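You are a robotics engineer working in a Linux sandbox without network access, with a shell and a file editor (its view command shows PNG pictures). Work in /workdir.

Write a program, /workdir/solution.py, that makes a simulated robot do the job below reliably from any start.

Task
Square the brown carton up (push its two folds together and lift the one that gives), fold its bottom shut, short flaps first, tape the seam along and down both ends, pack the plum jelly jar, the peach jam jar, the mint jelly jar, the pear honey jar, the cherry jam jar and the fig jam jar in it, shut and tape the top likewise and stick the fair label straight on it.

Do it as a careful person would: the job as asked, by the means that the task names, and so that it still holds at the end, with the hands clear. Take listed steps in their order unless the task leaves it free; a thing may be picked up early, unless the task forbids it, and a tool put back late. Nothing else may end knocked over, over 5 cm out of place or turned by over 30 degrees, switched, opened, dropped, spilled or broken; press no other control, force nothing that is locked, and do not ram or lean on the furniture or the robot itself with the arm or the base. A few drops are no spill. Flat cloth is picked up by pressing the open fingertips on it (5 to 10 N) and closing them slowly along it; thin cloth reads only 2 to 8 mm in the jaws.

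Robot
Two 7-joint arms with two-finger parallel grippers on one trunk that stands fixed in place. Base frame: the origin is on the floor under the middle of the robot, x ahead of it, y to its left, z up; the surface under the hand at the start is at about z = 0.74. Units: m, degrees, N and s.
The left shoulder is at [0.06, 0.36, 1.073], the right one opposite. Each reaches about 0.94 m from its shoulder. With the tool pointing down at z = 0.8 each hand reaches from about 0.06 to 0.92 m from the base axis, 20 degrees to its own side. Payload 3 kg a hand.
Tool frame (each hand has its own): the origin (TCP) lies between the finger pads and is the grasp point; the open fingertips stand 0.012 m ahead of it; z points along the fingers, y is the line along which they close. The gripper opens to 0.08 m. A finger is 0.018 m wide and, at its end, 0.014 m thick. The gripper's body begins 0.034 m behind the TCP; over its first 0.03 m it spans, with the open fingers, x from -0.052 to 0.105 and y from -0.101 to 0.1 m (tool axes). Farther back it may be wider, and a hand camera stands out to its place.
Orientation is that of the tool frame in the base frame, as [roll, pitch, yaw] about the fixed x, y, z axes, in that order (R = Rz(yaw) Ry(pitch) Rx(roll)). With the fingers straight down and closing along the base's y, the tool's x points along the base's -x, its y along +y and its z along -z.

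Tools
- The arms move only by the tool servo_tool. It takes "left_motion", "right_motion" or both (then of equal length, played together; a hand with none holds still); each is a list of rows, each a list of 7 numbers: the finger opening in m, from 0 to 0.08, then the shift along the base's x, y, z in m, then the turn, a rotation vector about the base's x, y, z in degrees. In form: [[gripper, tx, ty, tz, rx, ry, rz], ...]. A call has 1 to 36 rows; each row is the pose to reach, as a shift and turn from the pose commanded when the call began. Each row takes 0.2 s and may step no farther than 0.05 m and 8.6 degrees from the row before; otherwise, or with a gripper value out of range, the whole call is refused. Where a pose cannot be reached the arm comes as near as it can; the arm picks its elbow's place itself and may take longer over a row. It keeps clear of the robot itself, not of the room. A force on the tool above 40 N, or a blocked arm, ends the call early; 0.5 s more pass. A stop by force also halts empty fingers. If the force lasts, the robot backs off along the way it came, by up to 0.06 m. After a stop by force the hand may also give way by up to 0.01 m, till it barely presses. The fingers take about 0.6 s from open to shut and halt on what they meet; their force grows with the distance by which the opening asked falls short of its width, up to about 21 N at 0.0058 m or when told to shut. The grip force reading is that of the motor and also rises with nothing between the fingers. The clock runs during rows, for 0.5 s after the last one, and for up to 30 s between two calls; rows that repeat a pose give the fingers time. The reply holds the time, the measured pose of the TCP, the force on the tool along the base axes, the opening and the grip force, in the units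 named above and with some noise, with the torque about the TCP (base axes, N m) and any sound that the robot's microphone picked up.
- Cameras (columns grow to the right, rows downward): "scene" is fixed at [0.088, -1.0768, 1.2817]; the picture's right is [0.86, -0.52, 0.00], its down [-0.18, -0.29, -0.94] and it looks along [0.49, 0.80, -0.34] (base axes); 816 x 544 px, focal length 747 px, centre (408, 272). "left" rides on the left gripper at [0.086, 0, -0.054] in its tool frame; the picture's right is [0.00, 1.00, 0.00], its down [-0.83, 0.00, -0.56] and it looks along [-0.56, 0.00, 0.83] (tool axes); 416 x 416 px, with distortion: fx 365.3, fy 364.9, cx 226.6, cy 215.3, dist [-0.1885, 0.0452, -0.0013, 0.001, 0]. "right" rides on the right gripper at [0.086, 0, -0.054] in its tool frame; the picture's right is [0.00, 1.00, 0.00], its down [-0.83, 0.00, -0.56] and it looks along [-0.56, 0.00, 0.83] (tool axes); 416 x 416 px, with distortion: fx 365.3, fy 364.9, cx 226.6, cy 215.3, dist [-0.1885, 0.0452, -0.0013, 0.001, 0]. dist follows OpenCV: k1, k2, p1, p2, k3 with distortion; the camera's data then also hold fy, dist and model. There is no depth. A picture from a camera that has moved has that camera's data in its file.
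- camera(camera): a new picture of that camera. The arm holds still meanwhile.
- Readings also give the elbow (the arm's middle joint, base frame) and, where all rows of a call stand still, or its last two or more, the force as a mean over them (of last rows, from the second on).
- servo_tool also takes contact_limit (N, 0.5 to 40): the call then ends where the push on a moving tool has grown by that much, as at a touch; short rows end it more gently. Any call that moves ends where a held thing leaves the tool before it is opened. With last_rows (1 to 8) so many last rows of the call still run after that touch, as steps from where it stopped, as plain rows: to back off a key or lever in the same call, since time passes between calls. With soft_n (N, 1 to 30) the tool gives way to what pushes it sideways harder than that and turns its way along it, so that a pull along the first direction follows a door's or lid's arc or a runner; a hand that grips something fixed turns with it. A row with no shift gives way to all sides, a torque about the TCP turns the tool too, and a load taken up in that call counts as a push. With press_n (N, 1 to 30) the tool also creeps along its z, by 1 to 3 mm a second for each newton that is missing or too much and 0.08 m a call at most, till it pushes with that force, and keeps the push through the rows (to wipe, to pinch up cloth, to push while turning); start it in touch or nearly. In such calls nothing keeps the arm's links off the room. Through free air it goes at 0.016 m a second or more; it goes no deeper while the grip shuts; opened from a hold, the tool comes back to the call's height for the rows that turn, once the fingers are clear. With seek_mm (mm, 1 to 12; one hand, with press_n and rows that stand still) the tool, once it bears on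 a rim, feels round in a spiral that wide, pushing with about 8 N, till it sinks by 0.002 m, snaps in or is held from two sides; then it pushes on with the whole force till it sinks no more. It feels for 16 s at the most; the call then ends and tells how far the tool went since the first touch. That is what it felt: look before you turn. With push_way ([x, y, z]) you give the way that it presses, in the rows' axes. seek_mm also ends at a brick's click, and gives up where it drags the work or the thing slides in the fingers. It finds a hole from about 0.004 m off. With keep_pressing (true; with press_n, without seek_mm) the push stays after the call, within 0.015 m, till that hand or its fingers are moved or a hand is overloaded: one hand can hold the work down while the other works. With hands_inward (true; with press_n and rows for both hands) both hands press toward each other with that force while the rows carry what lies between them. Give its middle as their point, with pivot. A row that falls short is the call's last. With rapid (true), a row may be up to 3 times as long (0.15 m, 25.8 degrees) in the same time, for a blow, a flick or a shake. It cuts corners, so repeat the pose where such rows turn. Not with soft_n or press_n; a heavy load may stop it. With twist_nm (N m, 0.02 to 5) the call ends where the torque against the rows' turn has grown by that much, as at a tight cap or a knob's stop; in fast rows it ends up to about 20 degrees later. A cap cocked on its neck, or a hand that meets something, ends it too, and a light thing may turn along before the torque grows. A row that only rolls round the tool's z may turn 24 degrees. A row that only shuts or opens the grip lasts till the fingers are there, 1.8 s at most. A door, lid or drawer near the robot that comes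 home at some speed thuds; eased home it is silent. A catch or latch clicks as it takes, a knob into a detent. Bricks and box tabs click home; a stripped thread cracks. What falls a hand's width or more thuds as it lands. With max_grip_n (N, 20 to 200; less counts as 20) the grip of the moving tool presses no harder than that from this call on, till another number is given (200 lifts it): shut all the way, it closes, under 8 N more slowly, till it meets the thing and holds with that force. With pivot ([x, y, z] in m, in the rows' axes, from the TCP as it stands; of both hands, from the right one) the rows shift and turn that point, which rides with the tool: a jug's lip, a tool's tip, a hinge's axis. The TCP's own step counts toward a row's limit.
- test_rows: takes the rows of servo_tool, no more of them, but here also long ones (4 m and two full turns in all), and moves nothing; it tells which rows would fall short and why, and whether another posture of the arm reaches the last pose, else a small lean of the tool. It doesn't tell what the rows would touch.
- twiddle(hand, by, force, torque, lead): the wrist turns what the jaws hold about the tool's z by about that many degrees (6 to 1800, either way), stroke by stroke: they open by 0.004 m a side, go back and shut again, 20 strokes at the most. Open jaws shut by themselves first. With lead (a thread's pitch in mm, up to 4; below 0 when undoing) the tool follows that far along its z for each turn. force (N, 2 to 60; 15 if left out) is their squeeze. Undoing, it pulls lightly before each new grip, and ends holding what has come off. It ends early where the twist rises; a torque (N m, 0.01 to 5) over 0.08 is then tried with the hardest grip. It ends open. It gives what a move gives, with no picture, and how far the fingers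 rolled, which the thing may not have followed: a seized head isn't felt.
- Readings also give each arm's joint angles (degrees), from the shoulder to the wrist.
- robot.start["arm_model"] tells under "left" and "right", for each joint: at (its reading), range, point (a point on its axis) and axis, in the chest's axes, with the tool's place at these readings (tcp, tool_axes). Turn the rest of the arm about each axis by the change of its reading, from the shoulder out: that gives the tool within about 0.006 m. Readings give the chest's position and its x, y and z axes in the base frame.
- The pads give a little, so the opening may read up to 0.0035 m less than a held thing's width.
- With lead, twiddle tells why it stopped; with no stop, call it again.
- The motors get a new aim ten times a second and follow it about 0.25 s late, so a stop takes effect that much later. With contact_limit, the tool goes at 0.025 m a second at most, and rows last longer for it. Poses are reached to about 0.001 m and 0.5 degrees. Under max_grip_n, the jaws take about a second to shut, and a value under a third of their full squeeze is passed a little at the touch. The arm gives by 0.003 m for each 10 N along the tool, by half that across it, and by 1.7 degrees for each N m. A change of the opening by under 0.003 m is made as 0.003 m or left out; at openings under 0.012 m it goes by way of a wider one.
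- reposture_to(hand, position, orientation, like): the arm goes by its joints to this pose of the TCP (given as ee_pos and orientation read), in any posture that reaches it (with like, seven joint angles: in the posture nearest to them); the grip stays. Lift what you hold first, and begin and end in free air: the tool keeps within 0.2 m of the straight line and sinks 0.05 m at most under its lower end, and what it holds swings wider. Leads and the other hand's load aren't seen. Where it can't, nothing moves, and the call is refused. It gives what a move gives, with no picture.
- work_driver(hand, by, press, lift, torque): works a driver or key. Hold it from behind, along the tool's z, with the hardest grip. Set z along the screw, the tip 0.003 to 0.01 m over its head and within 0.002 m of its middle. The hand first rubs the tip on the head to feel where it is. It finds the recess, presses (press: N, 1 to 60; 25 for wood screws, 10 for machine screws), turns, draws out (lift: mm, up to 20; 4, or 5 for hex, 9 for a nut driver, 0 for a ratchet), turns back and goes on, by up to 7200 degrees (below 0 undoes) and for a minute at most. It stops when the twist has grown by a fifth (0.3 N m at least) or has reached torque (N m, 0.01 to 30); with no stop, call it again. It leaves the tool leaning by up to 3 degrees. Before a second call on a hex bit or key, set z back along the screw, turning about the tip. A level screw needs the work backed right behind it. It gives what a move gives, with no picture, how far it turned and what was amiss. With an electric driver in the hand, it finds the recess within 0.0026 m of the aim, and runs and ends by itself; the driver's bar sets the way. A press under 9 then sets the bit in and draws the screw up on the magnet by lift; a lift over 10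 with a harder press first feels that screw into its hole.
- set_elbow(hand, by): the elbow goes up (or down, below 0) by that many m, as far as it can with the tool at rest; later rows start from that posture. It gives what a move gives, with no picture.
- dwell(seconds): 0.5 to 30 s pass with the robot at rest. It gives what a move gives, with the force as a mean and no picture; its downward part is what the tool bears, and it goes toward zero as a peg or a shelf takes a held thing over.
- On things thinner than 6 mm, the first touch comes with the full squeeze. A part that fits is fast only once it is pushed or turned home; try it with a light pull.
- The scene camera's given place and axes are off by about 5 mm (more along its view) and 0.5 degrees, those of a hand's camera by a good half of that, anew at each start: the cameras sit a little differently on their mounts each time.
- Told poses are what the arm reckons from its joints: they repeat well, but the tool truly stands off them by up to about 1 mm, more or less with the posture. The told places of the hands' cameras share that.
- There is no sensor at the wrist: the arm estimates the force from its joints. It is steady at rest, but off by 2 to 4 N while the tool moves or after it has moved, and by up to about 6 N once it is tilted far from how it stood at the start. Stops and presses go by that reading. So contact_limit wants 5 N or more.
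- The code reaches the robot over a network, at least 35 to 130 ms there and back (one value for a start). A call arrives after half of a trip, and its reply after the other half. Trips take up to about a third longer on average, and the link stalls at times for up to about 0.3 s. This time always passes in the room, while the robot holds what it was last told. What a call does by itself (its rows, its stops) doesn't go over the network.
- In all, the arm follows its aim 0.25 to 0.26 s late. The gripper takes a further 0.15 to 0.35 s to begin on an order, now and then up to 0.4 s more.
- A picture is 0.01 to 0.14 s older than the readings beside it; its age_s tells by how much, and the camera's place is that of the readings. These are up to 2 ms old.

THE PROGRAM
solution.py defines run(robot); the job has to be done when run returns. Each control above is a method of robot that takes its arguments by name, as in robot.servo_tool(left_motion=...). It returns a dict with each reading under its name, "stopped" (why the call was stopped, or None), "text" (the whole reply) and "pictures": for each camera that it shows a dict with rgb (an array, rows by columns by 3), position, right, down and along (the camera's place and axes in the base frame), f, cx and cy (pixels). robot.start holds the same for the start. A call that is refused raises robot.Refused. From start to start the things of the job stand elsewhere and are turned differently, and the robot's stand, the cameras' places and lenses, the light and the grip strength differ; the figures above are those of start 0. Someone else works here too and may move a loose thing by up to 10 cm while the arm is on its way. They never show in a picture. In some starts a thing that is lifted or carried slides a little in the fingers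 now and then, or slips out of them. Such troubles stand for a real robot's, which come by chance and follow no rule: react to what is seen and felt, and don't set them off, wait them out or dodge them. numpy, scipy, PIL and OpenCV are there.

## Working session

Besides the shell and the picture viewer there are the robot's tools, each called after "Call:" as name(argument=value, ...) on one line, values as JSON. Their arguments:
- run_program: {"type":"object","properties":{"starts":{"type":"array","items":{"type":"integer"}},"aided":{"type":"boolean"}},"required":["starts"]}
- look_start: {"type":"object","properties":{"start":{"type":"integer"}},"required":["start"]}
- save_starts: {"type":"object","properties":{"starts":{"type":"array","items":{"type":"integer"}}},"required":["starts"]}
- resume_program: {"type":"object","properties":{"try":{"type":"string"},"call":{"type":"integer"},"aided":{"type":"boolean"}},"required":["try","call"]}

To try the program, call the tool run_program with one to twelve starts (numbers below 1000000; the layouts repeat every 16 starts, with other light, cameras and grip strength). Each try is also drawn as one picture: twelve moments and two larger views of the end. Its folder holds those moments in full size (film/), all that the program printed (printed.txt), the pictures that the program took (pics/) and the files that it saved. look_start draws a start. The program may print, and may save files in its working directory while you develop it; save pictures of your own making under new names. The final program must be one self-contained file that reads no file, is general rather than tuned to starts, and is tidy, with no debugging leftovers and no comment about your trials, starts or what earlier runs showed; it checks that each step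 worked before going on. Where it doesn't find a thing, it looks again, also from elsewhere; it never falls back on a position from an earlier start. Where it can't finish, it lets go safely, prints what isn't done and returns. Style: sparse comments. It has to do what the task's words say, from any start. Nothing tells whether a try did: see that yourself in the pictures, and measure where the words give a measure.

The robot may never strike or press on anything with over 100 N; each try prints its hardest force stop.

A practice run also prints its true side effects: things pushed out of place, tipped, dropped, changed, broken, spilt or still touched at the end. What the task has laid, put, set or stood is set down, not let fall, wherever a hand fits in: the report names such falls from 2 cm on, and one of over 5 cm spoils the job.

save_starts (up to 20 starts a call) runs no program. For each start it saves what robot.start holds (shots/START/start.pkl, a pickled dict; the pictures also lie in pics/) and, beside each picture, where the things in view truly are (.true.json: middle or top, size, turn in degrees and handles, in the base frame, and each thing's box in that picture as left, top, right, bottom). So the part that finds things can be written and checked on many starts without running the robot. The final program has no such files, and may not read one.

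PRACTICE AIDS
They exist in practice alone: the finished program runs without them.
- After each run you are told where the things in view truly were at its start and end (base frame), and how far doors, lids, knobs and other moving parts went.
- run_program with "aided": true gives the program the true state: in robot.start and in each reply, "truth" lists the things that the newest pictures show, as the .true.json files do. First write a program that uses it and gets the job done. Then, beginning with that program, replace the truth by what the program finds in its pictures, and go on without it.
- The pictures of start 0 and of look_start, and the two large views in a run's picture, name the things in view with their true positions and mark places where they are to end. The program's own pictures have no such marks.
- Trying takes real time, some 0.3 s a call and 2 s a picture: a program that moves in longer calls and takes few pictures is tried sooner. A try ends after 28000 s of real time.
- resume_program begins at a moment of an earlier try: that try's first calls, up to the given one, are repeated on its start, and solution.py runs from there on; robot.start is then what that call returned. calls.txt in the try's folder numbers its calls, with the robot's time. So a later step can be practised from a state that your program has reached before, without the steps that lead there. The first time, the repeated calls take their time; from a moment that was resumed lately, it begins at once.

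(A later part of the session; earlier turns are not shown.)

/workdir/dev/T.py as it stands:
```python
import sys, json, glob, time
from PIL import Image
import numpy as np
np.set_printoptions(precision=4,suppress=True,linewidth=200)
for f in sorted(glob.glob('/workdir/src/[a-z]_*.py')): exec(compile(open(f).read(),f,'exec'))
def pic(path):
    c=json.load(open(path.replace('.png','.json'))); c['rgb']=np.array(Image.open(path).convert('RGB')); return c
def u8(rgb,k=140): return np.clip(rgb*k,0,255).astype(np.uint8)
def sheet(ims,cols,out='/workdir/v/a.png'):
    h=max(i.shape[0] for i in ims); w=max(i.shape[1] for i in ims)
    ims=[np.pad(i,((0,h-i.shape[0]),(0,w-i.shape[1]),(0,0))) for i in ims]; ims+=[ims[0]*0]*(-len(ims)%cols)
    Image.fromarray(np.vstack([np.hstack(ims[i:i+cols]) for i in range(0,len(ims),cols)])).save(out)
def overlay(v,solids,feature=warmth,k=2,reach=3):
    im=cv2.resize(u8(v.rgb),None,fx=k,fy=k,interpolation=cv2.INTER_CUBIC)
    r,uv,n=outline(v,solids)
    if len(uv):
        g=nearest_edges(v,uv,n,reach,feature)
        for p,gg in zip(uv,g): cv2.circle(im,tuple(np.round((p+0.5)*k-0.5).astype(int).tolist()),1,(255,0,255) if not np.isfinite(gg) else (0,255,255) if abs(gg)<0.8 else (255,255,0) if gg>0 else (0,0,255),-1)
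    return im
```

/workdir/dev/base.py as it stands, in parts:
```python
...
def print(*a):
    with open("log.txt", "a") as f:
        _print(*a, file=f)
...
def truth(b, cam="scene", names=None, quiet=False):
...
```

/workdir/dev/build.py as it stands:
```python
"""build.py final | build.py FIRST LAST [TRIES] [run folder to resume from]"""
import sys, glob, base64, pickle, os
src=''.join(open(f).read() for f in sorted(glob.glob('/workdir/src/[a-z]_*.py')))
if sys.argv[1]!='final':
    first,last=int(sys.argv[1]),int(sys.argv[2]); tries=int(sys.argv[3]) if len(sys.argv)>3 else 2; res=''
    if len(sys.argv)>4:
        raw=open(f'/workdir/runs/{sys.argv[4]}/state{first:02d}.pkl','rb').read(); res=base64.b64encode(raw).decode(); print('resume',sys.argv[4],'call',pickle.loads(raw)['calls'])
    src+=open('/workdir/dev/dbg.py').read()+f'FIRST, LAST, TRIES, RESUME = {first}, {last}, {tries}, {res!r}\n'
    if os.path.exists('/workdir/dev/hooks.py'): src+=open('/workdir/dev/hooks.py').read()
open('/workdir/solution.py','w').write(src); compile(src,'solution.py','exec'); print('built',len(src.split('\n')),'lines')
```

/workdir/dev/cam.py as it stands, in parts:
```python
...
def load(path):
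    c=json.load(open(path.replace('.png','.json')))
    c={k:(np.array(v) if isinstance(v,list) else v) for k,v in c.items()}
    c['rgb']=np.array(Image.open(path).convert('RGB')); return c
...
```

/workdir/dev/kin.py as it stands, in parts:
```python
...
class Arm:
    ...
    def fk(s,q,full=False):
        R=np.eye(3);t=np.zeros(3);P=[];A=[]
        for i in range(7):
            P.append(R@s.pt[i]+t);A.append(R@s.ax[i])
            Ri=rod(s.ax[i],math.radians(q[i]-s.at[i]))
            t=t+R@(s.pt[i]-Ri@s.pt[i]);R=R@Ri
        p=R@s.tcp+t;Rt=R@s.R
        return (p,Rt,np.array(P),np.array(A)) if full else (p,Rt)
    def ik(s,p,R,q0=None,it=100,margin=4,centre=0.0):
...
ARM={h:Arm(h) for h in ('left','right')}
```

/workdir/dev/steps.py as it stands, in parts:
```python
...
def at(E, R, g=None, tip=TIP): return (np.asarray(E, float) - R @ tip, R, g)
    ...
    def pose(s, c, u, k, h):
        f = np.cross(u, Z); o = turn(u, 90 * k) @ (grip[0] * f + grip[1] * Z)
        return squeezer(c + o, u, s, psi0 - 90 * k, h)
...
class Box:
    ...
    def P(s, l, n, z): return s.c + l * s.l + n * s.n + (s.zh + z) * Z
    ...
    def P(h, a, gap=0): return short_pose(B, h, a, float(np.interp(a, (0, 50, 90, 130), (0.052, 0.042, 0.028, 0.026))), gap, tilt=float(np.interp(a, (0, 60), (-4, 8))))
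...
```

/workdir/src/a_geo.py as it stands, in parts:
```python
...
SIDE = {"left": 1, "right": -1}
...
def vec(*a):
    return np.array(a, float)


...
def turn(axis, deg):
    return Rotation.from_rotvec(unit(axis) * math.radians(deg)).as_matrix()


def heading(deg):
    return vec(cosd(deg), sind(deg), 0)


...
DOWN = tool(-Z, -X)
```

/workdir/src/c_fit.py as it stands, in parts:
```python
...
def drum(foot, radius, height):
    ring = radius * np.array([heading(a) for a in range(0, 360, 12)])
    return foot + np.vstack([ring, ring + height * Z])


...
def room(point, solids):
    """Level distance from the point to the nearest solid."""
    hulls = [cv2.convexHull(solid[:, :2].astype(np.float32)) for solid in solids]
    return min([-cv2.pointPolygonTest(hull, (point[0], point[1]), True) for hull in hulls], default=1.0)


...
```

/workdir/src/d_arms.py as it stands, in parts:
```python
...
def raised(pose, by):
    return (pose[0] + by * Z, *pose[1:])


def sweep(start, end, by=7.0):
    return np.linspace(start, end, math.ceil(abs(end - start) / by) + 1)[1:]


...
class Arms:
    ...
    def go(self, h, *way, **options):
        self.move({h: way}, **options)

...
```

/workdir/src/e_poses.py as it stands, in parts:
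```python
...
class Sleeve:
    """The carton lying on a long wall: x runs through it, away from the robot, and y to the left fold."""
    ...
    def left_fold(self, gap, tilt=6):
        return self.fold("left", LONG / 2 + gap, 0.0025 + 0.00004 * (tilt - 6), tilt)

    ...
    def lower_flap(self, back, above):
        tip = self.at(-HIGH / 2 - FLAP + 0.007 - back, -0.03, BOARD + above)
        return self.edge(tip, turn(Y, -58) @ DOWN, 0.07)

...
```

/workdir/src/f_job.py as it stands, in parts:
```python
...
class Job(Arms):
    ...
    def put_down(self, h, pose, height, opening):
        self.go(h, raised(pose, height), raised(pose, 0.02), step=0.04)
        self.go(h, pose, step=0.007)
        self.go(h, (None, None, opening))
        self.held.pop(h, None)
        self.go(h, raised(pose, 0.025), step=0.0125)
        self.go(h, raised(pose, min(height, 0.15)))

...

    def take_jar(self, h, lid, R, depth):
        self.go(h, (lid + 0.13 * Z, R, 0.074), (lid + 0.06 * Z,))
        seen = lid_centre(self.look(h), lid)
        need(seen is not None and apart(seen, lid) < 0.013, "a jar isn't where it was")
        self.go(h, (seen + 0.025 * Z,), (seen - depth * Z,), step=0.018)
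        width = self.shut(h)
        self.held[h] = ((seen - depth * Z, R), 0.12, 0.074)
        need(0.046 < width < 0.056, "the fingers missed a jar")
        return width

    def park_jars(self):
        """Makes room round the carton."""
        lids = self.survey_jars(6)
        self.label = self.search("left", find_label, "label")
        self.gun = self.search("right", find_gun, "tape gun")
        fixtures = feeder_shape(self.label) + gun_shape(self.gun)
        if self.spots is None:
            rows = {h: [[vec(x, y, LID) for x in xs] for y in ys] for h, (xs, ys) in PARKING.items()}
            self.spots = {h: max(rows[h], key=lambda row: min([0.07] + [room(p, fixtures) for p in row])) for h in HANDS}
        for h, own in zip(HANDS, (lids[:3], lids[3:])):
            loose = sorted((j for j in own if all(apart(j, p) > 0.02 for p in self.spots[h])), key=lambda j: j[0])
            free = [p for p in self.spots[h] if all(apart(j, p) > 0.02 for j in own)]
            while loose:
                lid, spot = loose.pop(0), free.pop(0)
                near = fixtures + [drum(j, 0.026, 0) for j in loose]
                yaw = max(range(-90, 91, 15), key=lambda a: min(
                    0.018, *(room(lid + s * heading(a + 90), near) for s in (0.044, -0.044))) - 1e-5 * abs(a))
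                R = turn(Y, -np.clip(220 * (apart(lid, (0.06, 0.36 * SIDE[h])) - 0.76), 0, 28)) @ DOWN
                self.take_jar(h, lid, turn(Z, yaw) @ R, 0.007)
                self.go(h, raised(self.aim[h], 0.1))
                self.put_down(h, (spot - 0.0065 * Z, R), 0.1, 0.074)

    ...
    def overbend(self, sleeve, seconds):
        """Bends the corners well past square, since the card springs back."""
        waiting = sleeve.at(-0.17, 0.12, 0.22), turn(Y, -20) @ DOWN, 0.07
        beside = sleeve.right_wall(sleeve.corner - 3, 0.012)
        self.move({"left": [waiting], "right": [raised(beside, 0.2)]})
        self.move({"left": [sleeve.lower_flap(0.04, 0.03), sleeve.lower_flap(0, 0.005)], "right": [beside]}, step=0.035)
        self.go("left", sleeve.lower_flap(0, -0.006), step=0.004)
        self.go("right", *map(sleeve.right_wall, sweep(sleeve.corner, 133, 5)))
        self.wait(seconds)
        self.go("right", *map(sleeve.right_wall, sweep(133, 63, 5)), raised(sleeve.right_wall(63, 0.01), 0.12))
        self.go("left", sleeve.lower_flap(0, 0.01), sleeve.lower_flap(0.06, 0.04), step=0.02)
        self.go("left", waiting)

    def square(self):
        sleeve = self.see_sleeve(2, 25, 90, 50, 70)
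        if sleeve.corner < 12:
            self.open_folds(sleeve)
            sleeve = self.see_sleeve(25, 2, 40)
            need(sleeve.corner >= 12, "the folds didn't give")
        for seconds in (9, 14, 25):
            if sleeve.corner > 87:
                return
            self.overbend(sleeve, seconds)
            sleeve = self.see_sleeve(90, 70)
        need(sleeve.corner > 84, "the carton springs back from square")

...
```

Call:
run_program(starts=[0,1,2], aided=true)

```text
start 0: the program ran to its end; ended at 256 s after 156 calls; force stops 0; side effects: none; picture: runs/057_start0/film.png
truly, at the start (base frame, m): brown carton middle [0.719, 0.002, 0.742], turned -93.0 degrees; plum jelly jar middle [0.672, 0.185, 0.772], turned -42.0 degrees; brown carton inside top [0.679, 0.004, 0.816], turned -93.0 degrees; peach jam jar middle [0.768, 0.168, 0.772], turned -33.0 degrees; mint jelly jar middle [0.875, 0.124, 0.772], turned -79.0 degrees; pear honey jar middle [0.666, -0.368, 0.772], turned -82.0 degrees; cherry jam jar middle [0.765, -0.307, 0.772], turned -82.0 degrees; fig jam jar middle [0.758, -0.384, 0.772], turned -98.0 degrees; fair label middle [0.89, 0.277, 0.815], turned -66.0 degrees; brown carton right bottom flap middle [0.632, -0.171, 0.744], turned to -0.0 degrees (shut 90.0, open 0.0); brown carton back bottom flap middle [0.63, -0.139, 0.751], turned to 0.0 degrees (shut 90.0, open 0.0); brown carton left bottom flap middle [0.642, 0.039, 0.748], turned to 0.0 degrees (shut 90.0, open 0.0); brown carton right wall middle [0.711, -0.175, 0.744], turned to 2.0 degrees (shut 90.0, open 0.0); brown carton left wall middle [0.72, 0.035, 0.748], turned to 2.0 degrees (shut 90.0, open 0.0); brown carton back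 wall middle [0.712, -0.142, 0.751], turned to 178.0 degrees (shut 90.0, open 0.0); label feeder middle [0.92, 0.29, 0.777], turned -66.0 degrees
truly, at the end (base frame, m): brown carton middle [0.653, -0.171, 0.859], turned -8.0 degrees; plum jelly jar middle [0.762, 0.52, 0.772], turned -41.0 degrees; brown carton inside top [0.663, -0.098, 0.899], turned -8.0 degrees; peach jam jar middle [0.681, 0.52, 0.772], turned -33.0 degrees; mint jelly jar middle [0.601, 0.52, 0.772], turned -79.0 degrees; pear honey jar middle [0.747, -0.722, 0.772], turned -83.0 degrees; cherry jam jar middle [0.597, -0.721, 0.772], turned -82.0 degrees; fig jam jar middle [0.672, -0.721, 0.772], turned -127.0 degrees; brown carton front bottom flap middle [0.653, -0.171, 0.942], turned to -0.0 degrees (shut 90.0, open 0.0); brown carton back bottom flap middle [0.689, -0.026, 0.942], turned to -1.5 degrees (shut 90.0, open 0.0); brown carton left bottom flap middle [0.565, -0.084, 0.938], turned to 0.0 degrees (shut 90.0, open 0.0); red tape gun middle [0.729, -0.516, 0.769], turned -7.0 degrees; brown carton back wall middle [0.689, -0.027, 0.859], turned to 96.3 degrees (shut 90.0, open 0.0); brown carton right bottom flap middle [0.777, -0.114, 0.938], turned to 0.0 degrees (shut 90.0, open 0.0); brown carton left wall middle [0.565, -0.084, 0.859], turned to 83.7 degrees (shut 90.0, open 0.0); brown carton front top flap middle [0.653, -0.171, 0.776], turned to 0.6 degrees (shut 90.0, open 0.0)
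truly, parts that move: brown carton right bottom flap turns from 90 (shut) to 0 (open) degrees: -0 at the start, -0 to -0 on the way, 0 at the end; brown carton back bottom flap turns from 90 (shut) to 0 (open) degrees: 0 at the start, -4.9 to 0 on the way, -1.5 at the end; brown carton left bottom flap turns from 90 (shut) to 0 (open) degrees: 0 at the start, 0 to 0 on the way, 0 at the end; brown carton right wall turns from 90 (shut) to 0 (open) degrees: 2 at the start, 2 to 132.6 on the way, 83.7 at the end; brown carton left wall turns from 90 (shut) to 0 (open) degrees: 2 at the start, 2 to 87.8 on the way, 83.7 at the end; brown carton back wall turns from 90 (shut) to 0 (open) degrees: 178 at the start, 47.4 to 178 on the way, 96.3 at the end; brown carton right top flap turns from 90 (shut) to 0 (open) degrees: -0 at the start, -0 to -0 on the way, 0 at the end; brown carton back top flap turns from 90 (shut) to 0 (open) degrees: 0 at the start, 0 to 0 on the way, 0 at the end
trouble 0: a jar isn't where it was

start 1: the program ran to its end; ended at 111 s after 94 calls; force stops 0; side effects: none; picture: runs/057_start1/film.png
truly, at the start (base frame, m): brown carton middle [0.713, -0.047, 0.742], turned -100.0 degrees; plum jelly jar middle [0.63, 0.163, 0.772], turned -56.0 degrees; brown carton inside top [0.674, -0.041, 0.816], turned -100.0 degrees; peach jam jar middle [0.731, 0.166, 0.772], turned -32.0 degrees; mint jelly jar middle [0.911, 0.106, 0.772], turned -48.0 degrees; pear honey jar middle [0.666, -0.329, 0.772], turned -147.0 degrees; cherry jam jar middle [0.75, -0.342, 0.772], turned -90.0 degrees; fig jam jar middle [0.853, -0.341, 0.772], turned -105.0 degrees; fair label middle [0.645, 0.315, 0.815], turned -107.0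 degrees; brown carton right bottom flap middle [0.605, -0.209, 0.744], turned to -0.0 degrees (shut 90.0, open 0.0); brown carton back bottom flap middle [0.607, -0.176, 0.751], turned to 0.0 degrees (shut 90.0, open 0.0); brown carton back wall middle [0.688, -0.19, 0.751], turned to 178.0 degrees (shut 90.0, open 0.0); label feeder middle [0.677, 0.305, 0.777], turned -107.0 degrees; brown carton back top flap middle [0.769, -0.204, 0.751], turned to 0.0 degrees (shut 90.0, open 0.0); brown carton front bottom flap middle [0.631, -0.033, 0.742], turned to 0.0 degrees (shut 90.0, open 0.0); red tape gun middle [0.831, -0.499, 0.769], turned -15.0 degrees
truly, at the end (base frame, m): brown carton middle [0.713, -0.047, 0.742], turned -100.0 degrees; brown carton inside top [0.674, -0.041, 0.816], turned -100.0 degrees; mint jelly jar middle [0.911, 0.106, 0.772], turned -48.0 degrees; pear honey jar middle [0.666, -0.329, 0.772], turned -147.0 degrees; cherry jam jar middle [0.75, -0.342, 0.772], turned -90.0 degrees; fig jam jar middle [0.853, -0.341, 0.772], turned -105.0 degrees; fair label middle [0.645, 0.315, 0.815], turned -107.0 degrees; brown carton left top flap middle [0.796, -0.029, 0.748], turned to 0.0 degrees (shut 90.0, open 0.0); leaflet middle [1.115, 0.024, 0.873], turned -78.0 degrees; brown carton front top flap middle [0.794, -0.062, 0.742], turned to 0.0 degrees (shut 90.0, open 0.0); brown carton left wall middle [0.718, -0.015, 0.748], turned to 2.0 degrees (shut 90.0, open 0.0); brown carton left bottom flap middle [0.641, -0.002, 0.748], turned to 0.0 degrees (shut 90.0, open 0.0); label feeder middle [0.677, 0.305, 0.777], turned -107.0 degrees; brown carton front bottom flap middle [0.631, -0.033, 0.742], turned to 0.0 degrees (shut 90.0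, open 0.0); brown carton back top flap middle [0.769, -0.204, 0.751], turned to 0.0 degrees (shut 90.0, open 0.0); brown carton back wall middle [0.688, -0.19, 0.751], turned to 178.0 degrees (shut 90.0, open 0.0)
truly, parts that move: brown carton right bottom flap turns from 90 (shut) to 0 (open) degrees: -0 at the start, -0 to -0 on the way, -0 at the end; brown carton back bottom flap turns from 90 (shut) to 0 (open) degrees: 0 at the start, 0 to 0 on the way, 0 at the end; brown carton back wall turns from 90 (shut) to 0 (open) degrees: 178 at the start, 178 to 178 on the way, 178 at the end; brown carton back top flap turns from 90 (shut) to 0 (open) degrees: 0 at the start, 0 to 0 on the way, 0 at the end; brown carton front bottom flap turns from 90 (shut) to 0 (open) degrees: 0 at the start, 0 to 0 on the way, 0 at the end; brown carton left bottom flap turns from 90 (shut) to 0 (open) degrees: 0 at the start, 0 to 0 on the way, 0 at the end; brown carton left wall turns from 90 (shut) to 0 (open) degrees: 2 at the start, 2 to 2 on the way, 2 at the end; brown carton left top flap turns from 90 (shut) to 0 (open) degrees: 0 at the start, 0 to 0 on the way, 0 at the end
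trouble 0: left hand out of reach, approached as far as the arm can: row 1 (row 1: the arm is stretched; short 
trouble 0: left hand out of reach, approached as far as the arm can: row 1 (row 1: the arm is stretched; short 
trouble 0: left hand out of reach, approached as far as the arm can: row 1 (row 1: the arm is stretched; short 
trouble 0: left hand out of reach, approached as far as the arm can: row 1 (row 1: the arm is stretched; short

start 2: the program ran to its end; ended at 219 s after 136 calls; force stops 0; side effects: none; picture: runs/057_start2/film.png
truly, at the start (base frame, m): brown carton middle [0.685, -0.031, 0.742], turned -81.0 degrees; plum jelly jar middle [0.648, 0.153, 0.772], turned -34.0 degrees; brown carton inside top [0.646, -0.037, 0.816], turned -81.0 degrees; peach jam jar middle [0.764, 0.15, 0.772], turned -50.0 degrees; mint jelly jar middle [0.853, 0.153, 0.772], turned -96.0 degrees; pear honey jar middle [0.644, -0.349, 0.772], turned -134.0 degrees; cherry jam jar middle [0.747, -0.308, 0.772], turned -104.0 degrees; fig jam jar middle [0.859, -0.342, 0.772], turned -105.0 degrees; fair label middle [0.7, 0.273, 0.815], turned -69.0 degrees; brown carton back bottom flap middle [0.626, -0.187, 0.751], turned to 0.0 degrees (shut 90.0, open 0.0); brown carton right bottom flap middle [0.635, -0.218, 0.744], turned to -0.0 degrees (shut 90.0, open 0.0); brown carton back wall middle [0.708, -0.174, 0.751], turned to 178.0 degrees (shut 90.0, open 0.0); label feeder middle [0.731, 0.285, 0.777], turned -69.0 degrees; brown carton front bottom flap middle [0.604, -0.044, 0.742], turned to 0.0 degrees (shut 90.0, open 0.0); brown carton back top flap middle [0.79, -0.161, 0.751], turned to 0.0 degrees (shut 90.0,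 open 0.0); brown carton left bottom flap middle [0.603, -0.011, 0.748], turned to 0.0 degrees (shut 90.0, open 0.0)
truly, at the end (base frame, m): brown carton middle [0.654, -0.171, 0.859], turned -8.0 degrees; plum jelly jar middle [0.762, 0.519, 0.772], turned -34.0 degrees; brown carton inside top [0.664, -0.097, 0.899], turned -8.0 degrees; peach jam jar middle [0.682, 0.52, 0.772], turned -50.0 degrees; mint jelly jar middle [0.602, 0.52, 0.772], turned -96.0 degrees; pear honey jar middle [0.744, -0.72, 0.772], turned -134.0 degrees; cherry jam jar middle [0.669, -0.72, 0.772], turned -103.0 degrees; fig jam jar middle [0.593, -0.72, 0.772], turned -104.0 degrees; fair label middle [0.7, 0.273, 0.815], turned -69.0 degrees; brown carton front bottom flap middle [0.654, -0.171, 0.942], turned to -0.0 degrees (shut 90.0, open 0.0); brown carton back bottom flap middle [0.69, -0.026, 0.942], turned to -1.5 degrees (shut 90.0, open 0.0); brown carton left bottom flap middle [0.566, -0.084, 0.938], turned to 0.0 degrees (shut 90.0, open 0.0); brown carton back wall middle [0.69, -0.027, 0.859], turned to 96.4 degrees (shut 90.0, open 0.0); brown carton right bottom flap middle [0.778, -0.114, 0.938], turned to 0.0 degrees (shut 90.0, open 0.0); brown carton left wall middle [0.566, -0.084, 0.859], turned to 83.6 degrees (shut 90.0, open 0.0); red tape gun middle [0.815, -0.485, 0.769], turned 4.0 degrees
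truly, parts that move: brown carton back bottom flap turns from 90 (shut) to 0 (open) degrees: 0 at the start, -4.7 to 0 on the way, -1.5 at the end; brown carton right bottom flap turns from 90 (shut) to 0 (open) degrees: -0 at the start, -0 to -0 on the way, 0 at the end; brown carton back wall turns from 90 (shut) to 0 (open) degrees: 178 at the start, 46.8 to 178 on the way, 96.4 at the end; brown carton front bottom flap turns from 90 (shut) to 0 (open) degrees: 0 at the start, 0 to 0.1 on the way, -0 at the end; brown carton back top flap turns from 90 (shut) to 0 (open) degrees: 0 at the start, 0 to 0 on the way, 0 at the end; brown carton left bottom flap turns from 90 (shut) to 0 (open) degrees: 0 at the start, 0 to 0 on the way, 0 at the end; brown carton left wall turns from 90 (shut) to 0 (open) degrees: 2 at the start, 2 to 88.5 on the way, 83.6 at the end; brown carton left top flap turns from 90 (shut) to 0 (open) degrees: 0 at the start, 0 to 0 on the way, 0 at the end
```

```bash
cd /workdir/runs; grep -n -E "STEP|FIT|MOUNT|TROUBLE|TEXT" 057_start0/log.txt | cut -c1-250; echo; awk '/STEP 3/,0' 057_start0/log.txt | grep -v FIT | cut -c1-215; echo; grep -E "FIT|MOUNT" 057_start2/log.txt | cut -c1-200; grep -B2 -A1 "TEXT" 057_start1/log.txt | head -8 | cut -c1-300
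```

```text
1:=== STEP 0 making room round the carton, after call 0, real 0 s
5:  FIT@6 [0.8869 0.2761] [23.5] share [0.74] sd [0.8 0.6] [1.1] err [-3.1 -0.9] dyaw -0.5 
7:  FIT@8 [ 0.6566 -0.5219] [-7.4] share [0.77] sd [0.7 0.4] [0.3] err [-3.1  0.2] dyaw -0.4 
36:!!! TROUBLE in making room round the carton: a jar isn't where it was
48:  FIT@56 [0.8866 0.2763] [23.8] share [0.71] sd [0.8 0.7] [1.1] err [-3.4 -0.7] dyaw -0.2 
50:  FIT@58 [ 0.6565 -0.5216] [-7.4] share [0.77] sd [0.7 0.4] [0.3] err [-3.1  0.5] dyaw -0.4 
79:=== STEP 1 checking the hand cameras, after call 89, real 139 s
87:  MOUNT 18 [0.4 0.6 2.3] [ 0.05 -0.11 -0.05] 0.47
88:  MOUNT 18 [-2.8  0.9 -1.4] [ 0.13 -0.16  0.05] 0.63
90:=== STEP 2 sliding the carton into reach, after call 109, real 159 s
92:  FIT@112 [0.7187 0.0028] [-92.7   2. ] share [0.89] sd [0.2 0.2] [0.1 0.2] err [-0.3  0.8] dyaw 0.3  C[0.719,0.002,0.742] -93.0/0 bbf:0 btf:0 bw:178 fbf:0 ftf:0 lbf:0 ltf:0 lw:2 rbf:-0 rtf:-0 rw:2
98:  FIT@119 [ 0.7014 -0.0468] [-90.1   2.1] share [0.92] sd [0.2 0.2] [0.1 0.2] err [-0.6  0.2] dyaw -0.1  C[0.702,-0.047,0.742] -90.0/0 bbf:0 btf:0 bw:178 fbf:0 ftf:0 lbf:0 ltf:0 lw:2 rbf:-0 rtf:-0 rw:2
100:=== STEP 3 squaring the carton, after call 120, real 174 s
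102:  FIT@123 [ 0.7016 -0.047 ] [-90.1   2. ] share [0.92, 0.92, 0.25, 0.73, 0.24] sd [0.2 0.2] [0.1 0.2] err [-0.4 -0. ] dyaw -0.1  C[0.702,-0.047,0.742] -90.0/0 bbf:0 btf:0 bw:178 fbf:0 ftf:0 lbf:0 ltf:0 lw:2 rbf:-0 rtf:-0 rw:2
112:  FIT@134 [ 0.7018 -0.0522] [-90.3  23.3] share [0.92, 0.92, 0.92] sd [0.3 0.3] [0.1 0.2] err [-0.2  0.8] dyaw -0.3  C[0.702,-0.053,0.742] -90.0/0 bbf:0 btf:0 bw:156 fbf:0 ftf:0 lbf:0 ltf:0 lw:24 rbf:0 rtf:0 rw:24
122:  FIT@145 [ 0.7013 -0.0505] [-90.   87.5] share [0.96, 0.96] sd [0.2 0.3] [0.1 0.2] err [-0.7  1.5] dyaw -0.0  C[0.702,-0.052,0.742] -90.0/0 bbf:0 btf:0 bw:92 fbf:-0 ftf:0 lbf:0 ltf:0 lw:88 rbf:0 rtf:0 rw:88
124:=== STEP 4 standing it bottom up, after call 146, real 265 s
135:=== STEP 5 folding the short bottom flaps, after call 156, real 298 s

=== STEP 3 squaring the carton, after call 120, real 174 s
#121 160s overlook:759<see_sleeve:764 | l [0.596,0.055,1.133] F[0,1,0] o0.0800 m70/4 | r [0.596,-0.247,1.133] F[0,-2,0] o0.0800 m61/4  C[0.702,-0.047,0.742] -90.0/0 bbf:0 bw:178 fbf:0 lbf:0 lw:2 rbf:-0 rw:2
#124 166s open_folds:884<square:912 | l [0.701,0.08,0.854] F[0,0,0] o0.0399 m3/7 q[10,42,15,93,-6,44,115] | r [0.7,-0.319,0.856] F[0,-1,-1] o0.0399 m34/7  C[0.702,-0.047,0.742] -90.0/0 bw:178 lbf:0 ltf:0 lw:2 rbf:-0
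#125 169s open_folds:885<square:912 | l [0.701,0.074,0.754] F[0,1,1] o0.0399 m9/7 q[19,52,5,89,3,37,109] | r [0.7,-0.315,0.756] F[1,-1,2] o0.0399 m35/7  C[0.702,-0.047,0.742] -90.0/0 bw:178 lbf:0 ltf:0 lw:2 rbf:-0 r
#126 170s open_folds:886<square:912 | l [0.702,0.067,0.753] F[1,8,2] o0.0399 m10/7 q[22,53,2,88,6,38,108] | r [0.7,-0.308,0.756] F[0,-9,0] o0.0399 m34/7  C[0.702,-0.048,0.742] -90.0/0 bw:178 lbf:0 ltf:0 lw:2 rbf:-0 
#127 178s open_folds:888<square:912 | l [0.705,0.072,0.755] F[0,11,16] o0.0401 m39/2 | r [0.7,-0.235,0.88] F[1,-6,3] o0.0399 m26/7  C[0.702,-0.048,0.746] -90.0/3 bw:117 lbf:0 ltf:0 lw:63 rbf:-0 rtf:-0 rw:63
#128 179s open_folds:888<square:912 | l [0.705,0.072,0.755] F[0,11,15] o0.0401 m38/2 | r [0.7,-0.231,0.882] F[1,-5,2] o0.0399 m25/7  C[0.702,-0.048,0.746] -90.0/3 bw:115 lbf:0 ltf:0 lw:65 rbf:-0 rtf:-0 rw:65
#129 181s wait:509<open_folds:890 | l [0.705,0.072,0.755] F[0,12,16] o0.0401 m38/2 | r [0.7,-0.231,0.882] F[1,-5,2] o0.0399 m25/7  C[0.702,-0.048,0.746] -90.0/3 bw:115 lbf:0 ltf:0 lw:65 rbf:-0 rtf:-0 rw:65
#130 184s open_folds:891<square:912 | r [0.701,-0.309,0.803] F[1,0,-1] o0.0399 m34/7  C[0.702,-0.054,0.746] -90.0/2 bw:156 lbf:0 ltf:0 lw:24 rbf:-0 rtf:-0 rw:24
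#131 186s open_folds:893<square:912 | l [0.702,0.101,0.952] F[1,1,1] o0.0399 m20/7 | r [0.7,-0.326,0.954] F[0,0,-1] o0.0399 m33/7  C[0.702,-0.053,0.742] -90.0/0 bbf:0 btf:0 bw:156 lw:24 rbf:0 rtf:0 rw:24
#132 191s overlook:759<see_sleeve:764 | l [0.596,0.054,1.133] F[-1,1,2] o0.0800 m70/4 | r [0.596,-0.248,1.133] F[1,0,-1] o0.0800 m61/4  C[0.702,-0.053,0.742] -90.0/0 bbf:0 btf:0 bw:156 lbf:0 lw:24 rbf:0 rw:24
#135 196s overbend:900<square:918 | l [0.533,0.069,0.96] F[1,-1,2] o0.0699 m38/4 | r [0.7,-0.315,0.985] F[0,1,0] o0.0399 m31/7  C[0.702,-0.053,0.742] -90.0/0 bbf:0 btf:0 bw:156 lbf:0 rbf:0 rtf:0 rw:24
#136 199s overbend:901<square:918 | l [0.584,-0.081,0.763] F[1,1,1] o0.0699 m1/7 q[-10,81,63,109,-148,80,117] | r [0.7,-0.315,0.786] F[0,0,0] o0.0399 m33/7  C[0.702,-0.053,0.742] -90.0/0 bbf:0 bw:156 fbf:0 lbf:0 rbf
#137 200s overbend:902<square:918 | l [0.584,-0.082,0.757] F[1,1,14] o0.0699 m1/7 q[-10,81,63,108,-149,80,118]  C[0.702,-0.053,0.742] -90.0/0 bbf:0 bw:156 fbf:-0 lbf:0 rbf:0 rtf:0 rw:24
#138 206s overbend:903<square:918 | r [0.701,-0.083,0.852] F[0,-3,1] o0.0399 m11/7 q[10,41,14,95,3,41,107]  C[0.702,-0.052,0.742] -90.0/0 bbf:0 bw:48 fbf:-0 ftf:0 rbf:0 rtf:0 rw:132
#139 215s wait:509<overbend:904 | l [0.585,-0.082,0.757] F[1,1,14] o0.0699 m1/7 q[-10,81,62,108,-149,80,118] | r [0.701,-0.083,0.851] F[0,-2,1] o0.0399 m11/7 q[10,41,14,95,4,41,107]  C[0.702,-0.052,0.742] -90.0/0 bb
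#140 219s overbend:905<square:918 | r [0.7,-0.245,0.986] F[1,0,0] o0.0399 m25/7  C[0.702,-0.052,0.742] -90.0/0 bbf:0 bw:92 fbf:-0 lbf:0 lw:88 rbf:0 rw:88
#141 221s overbend:906<square:918 | l [0.524,-0.081,0.798] F[0,1,2] o0.0699 m0/7 q[-13,78,68,120,-146,89,119]  C[0.702,-0.052,0.742] -90.0/0 bbf:0 bw:92 fbf:-0 lbf:0 rbf:0 rtf:0 rw:88
#142 223s overbend:907<square:918 | l [0.532,0.07,0.96] F[1,1,1] o0.0699 m21/2  C[0.702,-0.052,0.742] -90.0/0 bbf:0 bw:92 lbf:0 lw:88 rbf:0 rtf:0 rw:88
#143 228s overlook:759<see_sleeve:764 | l [0.597,0.049,1.133] F[1,0,0] o0.0800 m28/2 | r [0.596,-0.253,1.133] F[0,-1,-1] o0.0800 m61/4  C[0.702,-0.052,0.742] -90.0/0 bbf:0 btf:0 bw:92 lbf:0 lw:88 rbf:0 rw:88
#146 229s wait:509 | l [0.597,0.049,1.133] F[1,1,0] o0.0800 m28/2 | r [0.596,-0.253,1.133] F[0,-2,-1] o0.0800 m61/4  C[0.702,-0.052,0.742] -90.0/0 bbf:0 btf:0 bw:92 lbf:0 lw:88 rbf:0 rw:88
=== STEP 4 standing it bottom up, after call 146, real 265 s
#147 232s stand_up:925 | l [0.481,0.181,1.02] F[2,1,2] o0.0601 m17/2 | r [0.58,-0.451,1.1] F[0,0,-1] o0.0800 m54/4  C[0.702,-0.052,0.742] -90.0/0 bbf:0 bw:92 fbf:-0 lbf:0 ltf:0 lw:88
#148 237s reposture:513<stand_up:926 | l [0.503,-0.056,0.912] F[0,2,0] o0.0601 m46/4 q[75,26,-19,128,-113,62,69]  C[0.702,-0.052,0.742] -90.0/0 bbf:0 bw:92 fbf:-0 lbf:0 lw:88 rbf:0 rw:88
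#149 239s stand_up:927 | l [0.6,-0.058,0.898] F[1,2,1] o0.0601 m44/5  C[0.702,-0.052,0.742] -90.0/0 bbf:0 bw:92 fbf:-0 lbf:0 lw:88 rbf:0 rw:88
#150 241s shut:505<stand_up:928 | l [0.6,-0.058,0.898] F[1,2,3] o0.0034 m44/5  C[0.699,-0.052,0.743] -90.0/1 bbf:-5 bw:92 fbf:-0 lbf:0 lw:88 rbf:0 rw:88
#151 247s stand_up:929 | l [0.69,-0.026,1.02] F[0,0,0] o0.0034 m46/4  C[0.652,-0.172,0.917] -8.0/90 bbf:-2 bw:96 fbf:-0 lbf:0 lw:84 rbf:0 rw:84
#152 250s release_flap:934<stand_up:930 | l [0.69,-0.026,0.962] F[1,1,6] o0.0034 m51/4  C[0.653,-0.171,0.859] -8.0/90 bbf:-2 bw:96 fbf:-0 lbf:0 lw:84 rbf:0 rw:84
#153 251s release_flap:935<stand_up:930 | l [0.69,-0.026,0.96] F[1,0,2] o0.0498 m51/4  C[0.653,-0.171,0.859] -8.0/90 bbf:-2 bw:96 fbf:-0 lbf:0 lw:84 rbf:0 rw:84
#154 253s release_flap:936<stand_up:930 | l [0.69,-0.025,1.05] F[1,2,2] o0.0498 m43/4  C[0.653,-0.171,0.859] -8.0/90 bbf:-2 bw:96 fbf:-0 lbf:0 lw:84 rbf:0 rw:84
#155 255s reposture:513<stand_up:931 | l [0.585,0.126,1.222] F[0,1,0] o0.0498 m68/4 q[22,2,2,93,0,84,-31]  C[0.653,-0.171,0.859] -8.0/90 bbf:-2 bw:96 fbf:-0 lbf:0 lw:84 rbf:0
#156 256s wait:509 | l [0.585,0.126,1.222] F[0,1,-1] o0.0498 m68/4 | r [0.579,-0.45,1.1] F[0,0,-1] o0.0800 m54/4  C[0.653,-0.171,0.859] -8.0/90 bbf:-2 bw:96 fbf:-0 lbf:0 lw:84 rbf:0
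=== STEP 5 folding the short bottom flaps, after call 156, real 298 s

  FIT@6 [0.697  0.2713] [21.1] share [1.0] sd [0.6 0.5] [0.8] err [-3.  -1.7] dyaw 0.1 
  FIT@8 [ 0.749  -0.5032] [3.8] share [0.8] sd [0.8 0.4] [0.3]  
  MOUNT 18 [-0.2  2.   1.2] [ 0.   -0.14 -0.11] 1.6
  MOUNT 17 [-2.6 -0.8 -1.5] [0.05 0.1  0.  ] 0.45
  FIT@92 [ 0.6856 -0.0315] [-80.8   1.9] share [0.95] sd [0.2 0.2] [0.1 0.2] err [ 0.6 -0.5] dyaw 0.2  C[0.685,-0.031,0.742] -81.0/0 bbf:0 btf:0 bw:178 fbf:0 ftf:0 lbf:0 ltf:0 lw:2 rbf:-0 rtf:-0 rw:2
  FIT@99 [ 0.6995 -0.0477] [-88.5   1.8] share [0.94] sd [0.2 0.2] [0.1 0.2] err [ 0.5 -0.7] dyaw 0.5  C[0.699,-0.047,0.742] -89.0/0 bbf:0 btf:0 bw:178 fbf:0 ftf:0 lbf:0 ltf:0 lw:2 rbf:-0 rtf:-0 rw:2
  FIT@103 [ 0.6992 -0.0475] [-88.5   1.7] share [0.95, 0.95, 0.24, 0.35, 0.24] sd [0.2 0.2] [0.1 0.2] err [ 0.2 -0.5] dyaw 0.5  C[0.699,-0.047,0.742] -89.0/0 bbf:0 btf:0 bw:178 fbf:0 ftf:0 lbf:0 ltf:0
  FIT@114 [ 0.7002 -0.0566] [-88.7  23.1] share [0.95, 0.94, 0.95] sd [0.2 0.2] [0.1 0.2] err [0.2 0.4] dyaw 0.3  C[0.7,-0.057,0.742] -89.0/0 bbf:0 btf:0 bw:156 fbf:0 ftf:0 lbf:0 ltf:0 lw:24 rbf:0 rtf
  FIT@125 [ 0.6996 -0.0563] [-88.4  88.6] share [0.83, 0.45] sd [0.2 0.3] [0.1 0.2] err [-0.4 -0.3] dyaw 0.6  C[0.7,-0.056,0.742] -89.0/0 bbf:0 btf:0 bw:92 fbf:-0 ftf:0 lbf:0 ltf:0 lw:88 rbf:0 rtf:0 r
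#29 36s take_jar:788<park_jars:815 | l [0.91,0.103,0.865] F[1,-1,2] o0.0741 m2/4 q[19,80,-3,27,-8,46,24]  C[0.713,-0.047,0.742] -100.0/0 fbf:0 ftf:0 lbf:0 ltf:0 lw:2
#31 37s take_jar:791<park_jars:815 | l [0.909,0.105,0.857] F[0,-2,2] o0.0741 m-1/4 q[19,83,-3,23,-8,47,23]  C[0.713,-0.047,0.742] -100.0/0 fbf:0 ftf:0 lbf:0 ltf:0 lw:2
    TEXT left hand out of reach, approached as far as the arm can: row 1 (row 1: the arm is stretched; short by 0.009 m and 0.0 degrees)
!!! TROUBLE in making room round the carton: left hand out of reach, approached as far as the arm can: row 1 (row 1: the arm is stretched; short by 0.009 m and 0.0 degrees)
--
#50 60s take_jar:788<park_jars:815 | l [0.909,0.103,0.865] F[0,-1,1] o0.0739 m0/4 q[16,81,8,25,-21,48,26]  C[0.713,-0.047,0.742] -100.0/0 fbf:0 ftf:0 lbf:0 ltf:0 lw:2
#52 61s take_jar:791<park_jars:815 | l [0.909,0.103,0.866] F[0,-2,1] o0.0739 m0/4 q[16,81,8,25,-21,48,26]  C[0.713,-0.047,0.742] -100.0/0 fbf:0 ftf:0 lbf:0 ltf:0 lw:2
    TEXT left hand out of reach, approached as far as the arm can: row 1 (row 1: the arm is stretched; short by 0.018 m and 0.0 degrees)
```

```bash
cd /workdir; cat > /tmp/t1.py <<'E'
import sys; sys.path.insert(0,'/workdir/dev')
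exec(open('/workdir/dev/T.py').read())
import kin
A=kin.ARM['left']
for far in (0,1):
  for tilt in (0,10,20,28,35,40,45,50):
    best=0
    for d in np.arange(0.76,1.02,0.005):
        b=-15
        R=turn(Z,b)@turn(Y,-tilt)@turn(Z,180*far)@DOWN
        p=vec(0.06,0.36,0.798)+d*heading(b)
        q,e=A.ik(p,R,[10,60,0,60,0,50,10-170*far],margin=2)
        if e<5e-4: best=d; qq=q
    print(far,tilt,round(best,3),qq.round())
E
python /tmp/t1.py; for i in 0 1 2 3 4 5 6 7 8 9; do python - <<E
import json,math
T=json.load(open('/workdir/runs/014_start$i/truth.json'))
print($i,[(round(math.hypot(t['centre'][0]-0.06,abs(t['centre'][1])-0.36),3),t['centre'][:2]) for k,t in T.items() if 'jar' in k and t['centre'][0]>0.8], T.get('leaflet',{}).get('centre'), T.get('leaflet',{}).get('yaw'))
E
done; grep "^#2[0-9]" runs/057_start1/log.txt | cut -c1-120; python dev/dry.py 1 0
```

```text
0 0 0.8 [14. 74.  3. 39. -3. 67.  1.]
0 10 0.835 [14. 78.  3. 35. -3. 57.  1.]
0 20 0.86 [14. 77.  3. 39. -3. 43.  1.]
0 28 0.88 [14. 82.  2. 35. -3. 35.  1.]
0 35 0.89 [14. 82.  2. 37. -4. 25.  1.]
0 40 0.895 [14. 83.  2. 38. -4. 19.  2.]
0 45 0.9 [14. 86.  2. 36. -4. 13.  2.]
0 50 0.9 [14. 86.  2. 38. -5.  6.  3.]
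1 0 0.8 [  13.   74.    4.   39.   -5.   67. -179.]
1 10 0.835 [  13.   78.    4.   35.   -5.   57. -179.]
1 20 0.86 [  13.   78.    4.   39.   -5.   43. -178.]
1 28 0.88 [  13.   82.    4.   35.   -5.   36. -178.]
1 35 0.89 [  13.   82.    4.   37.   -6.   26. -178.]
1 40 0.895 [  13.   83.    4.   38.   -7.   19. -177.]
1 45 0.9 [  13.   86.    4.   35.   -7.   14. -177.]
1 50 0.9 [  13.   87.    3.   37.   -8.    6. -175.]
0 [(0.848, [0.875, 0.124])] None None
1 [(0.888, [0.911, 0.106]), (0.793, [0.853, -0.341])] None None
2 [(0.82, [0.853, 0.153]), (0.799, [0.859, -0.342])] None None
3 [(0.836, [0.873, 0.166]), (0.818, [0.876, -0.304])] None None
4 [(0.819, [0.846, 0.131]), (0.78, [0.84, -0.372])] None None
5 [(0.876, [0.903, 0.121]), (0.797, [0.857, -0.365])] None None
6 [(0.832, [0.859, 0.127]), (0.801, [0.861, -0.343])] None None
7 [(0.809, [0.841, 0.149]), (0.827, [0.886, -0.322])] None None
8 [(0.823, [0.852, 0.137]), (0.838, [0.898, -0.348])] None None
9 [(0.821, [0.852, 0.143]), (0.792, [0.852, -0.343])] None None
#21 22s take_jar:791<park_jars:815 | l [0.732,0.166,0.798] F[1,-2,3] o0.0739 m51/2  C[0.713,-0.047,0.742] -100.0/0 bw:17
#22 24s shut:505<take_jar:792 | l [0.732,0.166,0.798] F[1,-3,3] o0.0512 m51/2  C[0.713,-0.047,0.742] -100.0/0 bw:178 fbf
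#23 25s park_jars:816 | l [0.732,0.166,0.897] F[0,-2,-1] o0.0512 m61/2  C[0.713,-0.047,0.742] -100.0/0 bw:178 fbf:0 ftf:
#24 28s put_down:722<park_jars:817 | l [0.68,0.52,0.818] F[0,-4,0] o0.0512 m62/2  C[0.713,-0.047,0.742] -100.0/0 bbf:0 b
#25 30s put_down:723<park_jars:817 | l [0.68,0.52,0.799] F[0,-1,0] o0.0512 m60/2  C[0.713,-0.047,0.742] -100.0/0 bbf:0 b
#26 31s put_down:724<park_jars:817 | l [0.68,0.52,0.799] F[0,-1,1] o0.0741 m60/2  C[0.713,-0.047,0.742] -100.0/0 bbf:0 b
#27 32s put_down:726<park_jars:817 | l [0.68,0.52,0.824] F[-2,0,-1] o0.0741 m63/2  C[0.713,-0.047,0.742] -100.0/0 bbf:0 
#28 33s put_down:727<park_jars:817 | l [0.68,0.52,0.899] F[-1,-1,3] o0.0741 m67/4  C[0.713,-0.047,0.742] -100.0/0 bbf:0 
#29 36s take_jar:788<park_jars:815 | l [0.91,0.103,0.865] F[1,-1,2] o0.0741 m2/4 q[19,80,-3,27,-8,46,24]  C[0.713,-0.047
0 making room round the  t=85 {'left': (-8, 4, 124, [21, 86, -10, 28, 0, 39, 22]), 'right': (35, 4, 150, [-26, 63, -2, 60, 2, 57, -29])}
calls 58
```

```bash
cd /workdir; cat > /tmp/t1.py <<'E'
import sys; sys.path.insert(0,'/workdir/dev')
exec(open('/workdir/dev/T.py').read())
import kin
A=kin.ARM['left']
s=Sleeve([0.70,-0.052,-90,24])
def show(A,pose,n=30):
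    seen=[]
    for m,q in A.best(pose[0],pose[1],n):
        if all(np.abs(q-o).max()>40 for o in seen):
            seen.append(q); P=A.fk(q,True)[2]; print('   ',round(m),q.round().astype(int).tolist(),'elbow',P[3].round(2),'wrist',P[5].round(2))
        if len(seen)>3: break
print(s.lower_flap(0,0)[0]); show(A,s.lower_flap(0,0))
print('waiting'); show(A,(s.at(-0.17,0.12,0.22),turn(Y,-20)@DOWN))
print('left fold'); show(A,s.left_fold(0))
E
python /tmp/t1.py; grep -n "overbend" -A22 dev/steps.py | head -60
```

```text
[ 0.5821 -0.082   0.7575]
    17 [100, 82, -60, 111, -11, -8, 99] elbow [0.08 0.03 1.08] wrist [0.41 0.   0.88]
    15 [-79, -84, 126, 108, 33, -7, 58] elbow [0.07 0.03 1.06] wrist [ 0.38 -0.01  0.83]
    10 [103, 89, -54, 103, 63, -3, 33] elbow [0.06 0.04 1.03] wrist [ 0.37 -0.03  0.8 ]
    9 [89, 85, -49, 73, 155, -21, -71] elbow [0.13 0.04 1.05] wrist [ 0.39 -0.17  0.84]
waiting
    40 [-34, 12, 66, 134, -45, 31, 67] elbow [0.18 0.35 1.37] wrist [0.43 0.15 1.14]
    38 [11, 5, 21, 136, -29, 25, 57] elbow [0.16 0.31 1.38] wrist [0.41 0.14 1.14]
    38 [113, 25, -78, 136, 28, 25, 16] elbow [0.08 0.19 1.35] wrist [0.38 0.09 1.13]
    38 [-67, -23, 103, 136, 26, 24, 18] elbow [0.08 0.2  1.36] wrist [0.38 0.09 1.13]
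left fold
    34 [58, 65, -44, 84, 60, 53, 83] elbow [0.27 0.13 1.15] wrist [0.61 0.07 0.96]
    27 [-116, -72, 126, 83, 71, 60, 80] elbow [0.26 0.11 1.13] wrist [0.61 0.07 0.96]
    14 [27, 53, -3, 88, 13, 38, 105] elbow [0.33 0.23 1.2 ] wrist [0.62 0.11 0.96]
```

```bash
cd /workdir; python - <<'E'
import re
s=open('src/f_job.py').read()
old=s[s.index("                near = fixtures + [drum(j, 0.026, 0) for j in loose]"):s.index("                self.go(h, raised(self.aim[h], 0.1))\n                self.put_down(h, (spot")]
new='''                yaw, R = self.jar_grip(h, lid, fixtures + [drum(j, 0.026, 0) for j in loose])
                self.take_jar(h, lid, turn(Z, yaw) @ R, 0.007)
'''
s=s.replace(old,new)
s=s.replace('''    def take_jar(self, h, lid, R, depth):
        self.go(h, (lid + 0.13 * Z, R, 0.074), (lid + 0.06 * Z,))
''','''    def jar_grip(self, h, lid, near):
        """Yaw at which the fingers keep clear of the things near, and the tilt that a far jar needs."""
        x, y = lid[:2] - (0.06, 0.36 * SIDE[h])
        tilt, outward = np.clip(300 * (math.hypot(x, y) - 0.765), 0, 35), math.degrees(math.atan2(y, x))
        turns = range(-90, 91, 15) if tilt < 8 else range(-30, 31, 15)
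        yaw = max((outward + a for a in turns), key=lambda a: min(
            0.018, *(room(lid + s * heading(a + 90), near) for s in (0.044, -0.044))) - 1e-5 * abs(a - outward))
        return yaw, turn(Y, -tilt) @ DOWN

    def take_jar(self, h, lid, R, depth):
        back = 0.06 * R[:, 2] * (1, 1, 0)
        self.go(h, (lid + 0.13 * Z - back, R, 0.074), (lid + (0.06 + np.linalg.norm(back)) * Z - back,))
''')
s=s.replace("sweep(sleeve.corner, 133, 5)","sweep(sleeve.corner, 135.5, 5)").replace("sweep(133, 63, 5)","sweep(135.5, 63, 5)").replace("for seconds in (9, 14, 25):","for seconds in (12, 18, 25):")
open('src/f_job.py','w').write(s)
E
python dev/dry.py 1 0;python dev/dry.py 5 0; python dev/dry.py 8 0;  python dev/build.py 5 9 1 057_start0
```

```text
0 making room round the  t=85 {'left': (8, 6, 157, [-54, 40, 38, 138, 16, -25, -46]), 'right': (35, 4, 157, [-29, 63, 2, 60, -2, 57, -27])}
calls 58
0 making room round the  t=85 {'left': (10, 6, 157, [-55, 41, 41, 137, 26, -23, -56]), 'right': (35, 4, 157, [-24, 62, -6, 60, 7, 58, -30])}
calls 58
0 making room round the  t=85 {'left': (34, 2, 135, [14, 65, 2, 62, -3, 36, 1]), 'right': (32, 2, 134, [0, 67, 2, 60, -3, 31, 1])}
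calls 58
resume 057_start0 call 156
built 1248 lines
```

Call:
resume_program(try="057_start0", call=156, aided=true)

```text
start 0: the program ran to its end; ended at 408 s after 75 calls; force stops 0; side effects: none; picture: runs/058_start0/film.png
truly, at the start (base frame, m): brown carton middle [0.719, 0.002, 0.742], turned -93.0 degrees; plum jelly jar middle [0.672, 0.185, 0.772], turned -42.0 degrees; brown carton inside top [0.679, 0.004, 0.816], turned -93.0 degrees; peach jam jar middle [0.768, 0.168, 0.772], turned -33.0 degrees; mint jelly jar middle [0.875, 0.124, 0.772], turned -79.0 degrees; pear honey jar middle [0.666, -0.368, 0.772], turned -82.0 degrees; cherry jam jar middle [0.765, -0.307, 0.772], turned -82.0 degrees; fig jam jar middle [0.758, -0.384, 0.772], turned -98.0 degrees; fair label middle [0.89, 0.277, 0.815], turned -66.0 degrees; brown carton right bottom flap middle [0.632, -0.171, 0.744], turned to -0.0 degrees (shut 90.0, open 0.0); brown carton back bottom flap middle [0.63, -0.139, 0.751], turned to 0.0 degrees (shut 90.0, open 0.0); brown carton left bottom flap middle [0.642, 0.039, 0.748], turned to 0.0 degrees (shut 90.0, open 0.0); brown carton right wall middle [0.711, -0.175, 0.744], turned to 2.0 degrees (shut 90.0, open 0.0); brown carton left wall middle [0.72, 0.035, 0.748], turned to 2.0 degrees (shut 90.0, open 0.0); brown carton back wall middle [0.712, -0.142, 0.751], turned to 178.0 degrees (shut 90.0, open 0.0); label feeder middle [0.92, 0.29, 0.777], turned -66.0 degrees
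truly, at the end (base frame, m): brown carton middle [0.671, -0.172, 0.859], turned -5.0 degrees; plum jelly jar middle [0.762, 0.52, 0.772], turned -41.0 degrees; brown carton inside top [0.678, -0.098, 0.899], turned -5.0 degrees; peach jam jar middle [0.681, 0.52, 0.772], turned -33.0 degrees; mint jelly jar middle [0.601, 0.52, 0.772], turned -79.0 degrees; pear honey jar middle [0.747, -0.722, 0.772], turned -83.0 degrees; cherry jam jar middle [0.597, -0.721, 0.772], turned -82.0 degrees; fig jam jar middle [0.672, -0.721, 0.772], turned -127.0 degrees; fair label middle [0.89, 0.277, 0.815], turned -66.0 degrees; brown carton front bottom flap middle [0.675, -0.135, 0.904], turned to 90.5 degrees (shut 90.0, open 0.0); brown carton back bottom flap middle [0.682, -0.061, 0.904], turned to 90.6 degrees (shut 90.0, open 0.0); brown carton left bottom flap middle [0.609, -0.091, 0.898], turned to 94.2 degrees (shut 90.0, open 0.0); brown carton back wall middle [0.686, -0.024, 0.859], turned to 90.3 degrees (shut 90.0, open 0.0); brown carton left wall middle [0.572, -0.088, 0.859], turned to 89.7 degrees (shut 90.0, open 0.0); brown carton right bottom flap middle [0.748, -0.105, 0.898], turned to 94.7 degrees (shut 90.0, open 0.0); brown carton right wall middle [0.785, -0.108, 0.859], turned to 89.7 degrees (shut 90.0, open 0.0)
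truly, parts that move: brown carton right bottom flap turns from 90 (shut) to 0 (open) degrees: -0 at the start, -0 to 156.6 on the way, 94.7 at the end; brown carton back bottom flap turns from 90 (shut) to 0 (open) degrees: 0 at the start, -4.9 to 90.6 on the way, 90.6 at the end; brown carton left bottom flap turns from 90 (shut) to 0 (open) degrees: 0 at the start, 0 to 155.3 on the way, 94.2 at the end; brown carton right wall turns from 90 (shut) to 0 (open) degrees: 2 at the start, 2 to 132.6 on the way, 89.7 at the end; brown carton left wall turns from 90 (shut) to 0 (open) degrees: 2 at the start, 2 to 90.2 on the way, 89.7 at the end; brown carton back wall turns from 90 (shut) to 0 (open) degrees: 178 at the start, 47.4 to 178 on the way, 90.3 at the end; brown carton right top flap turns from 90 (shut) to 0 (open) degrees: -0 at the start, -0 to -0 on the way, 0 at the end; brown carton back top flap turns from 90 (shut) to 0 (open) degrees: 0 at the start, 0 to 0 on the way, 0 at the end
trouble 7: the tape doesn't hold the flaps
```

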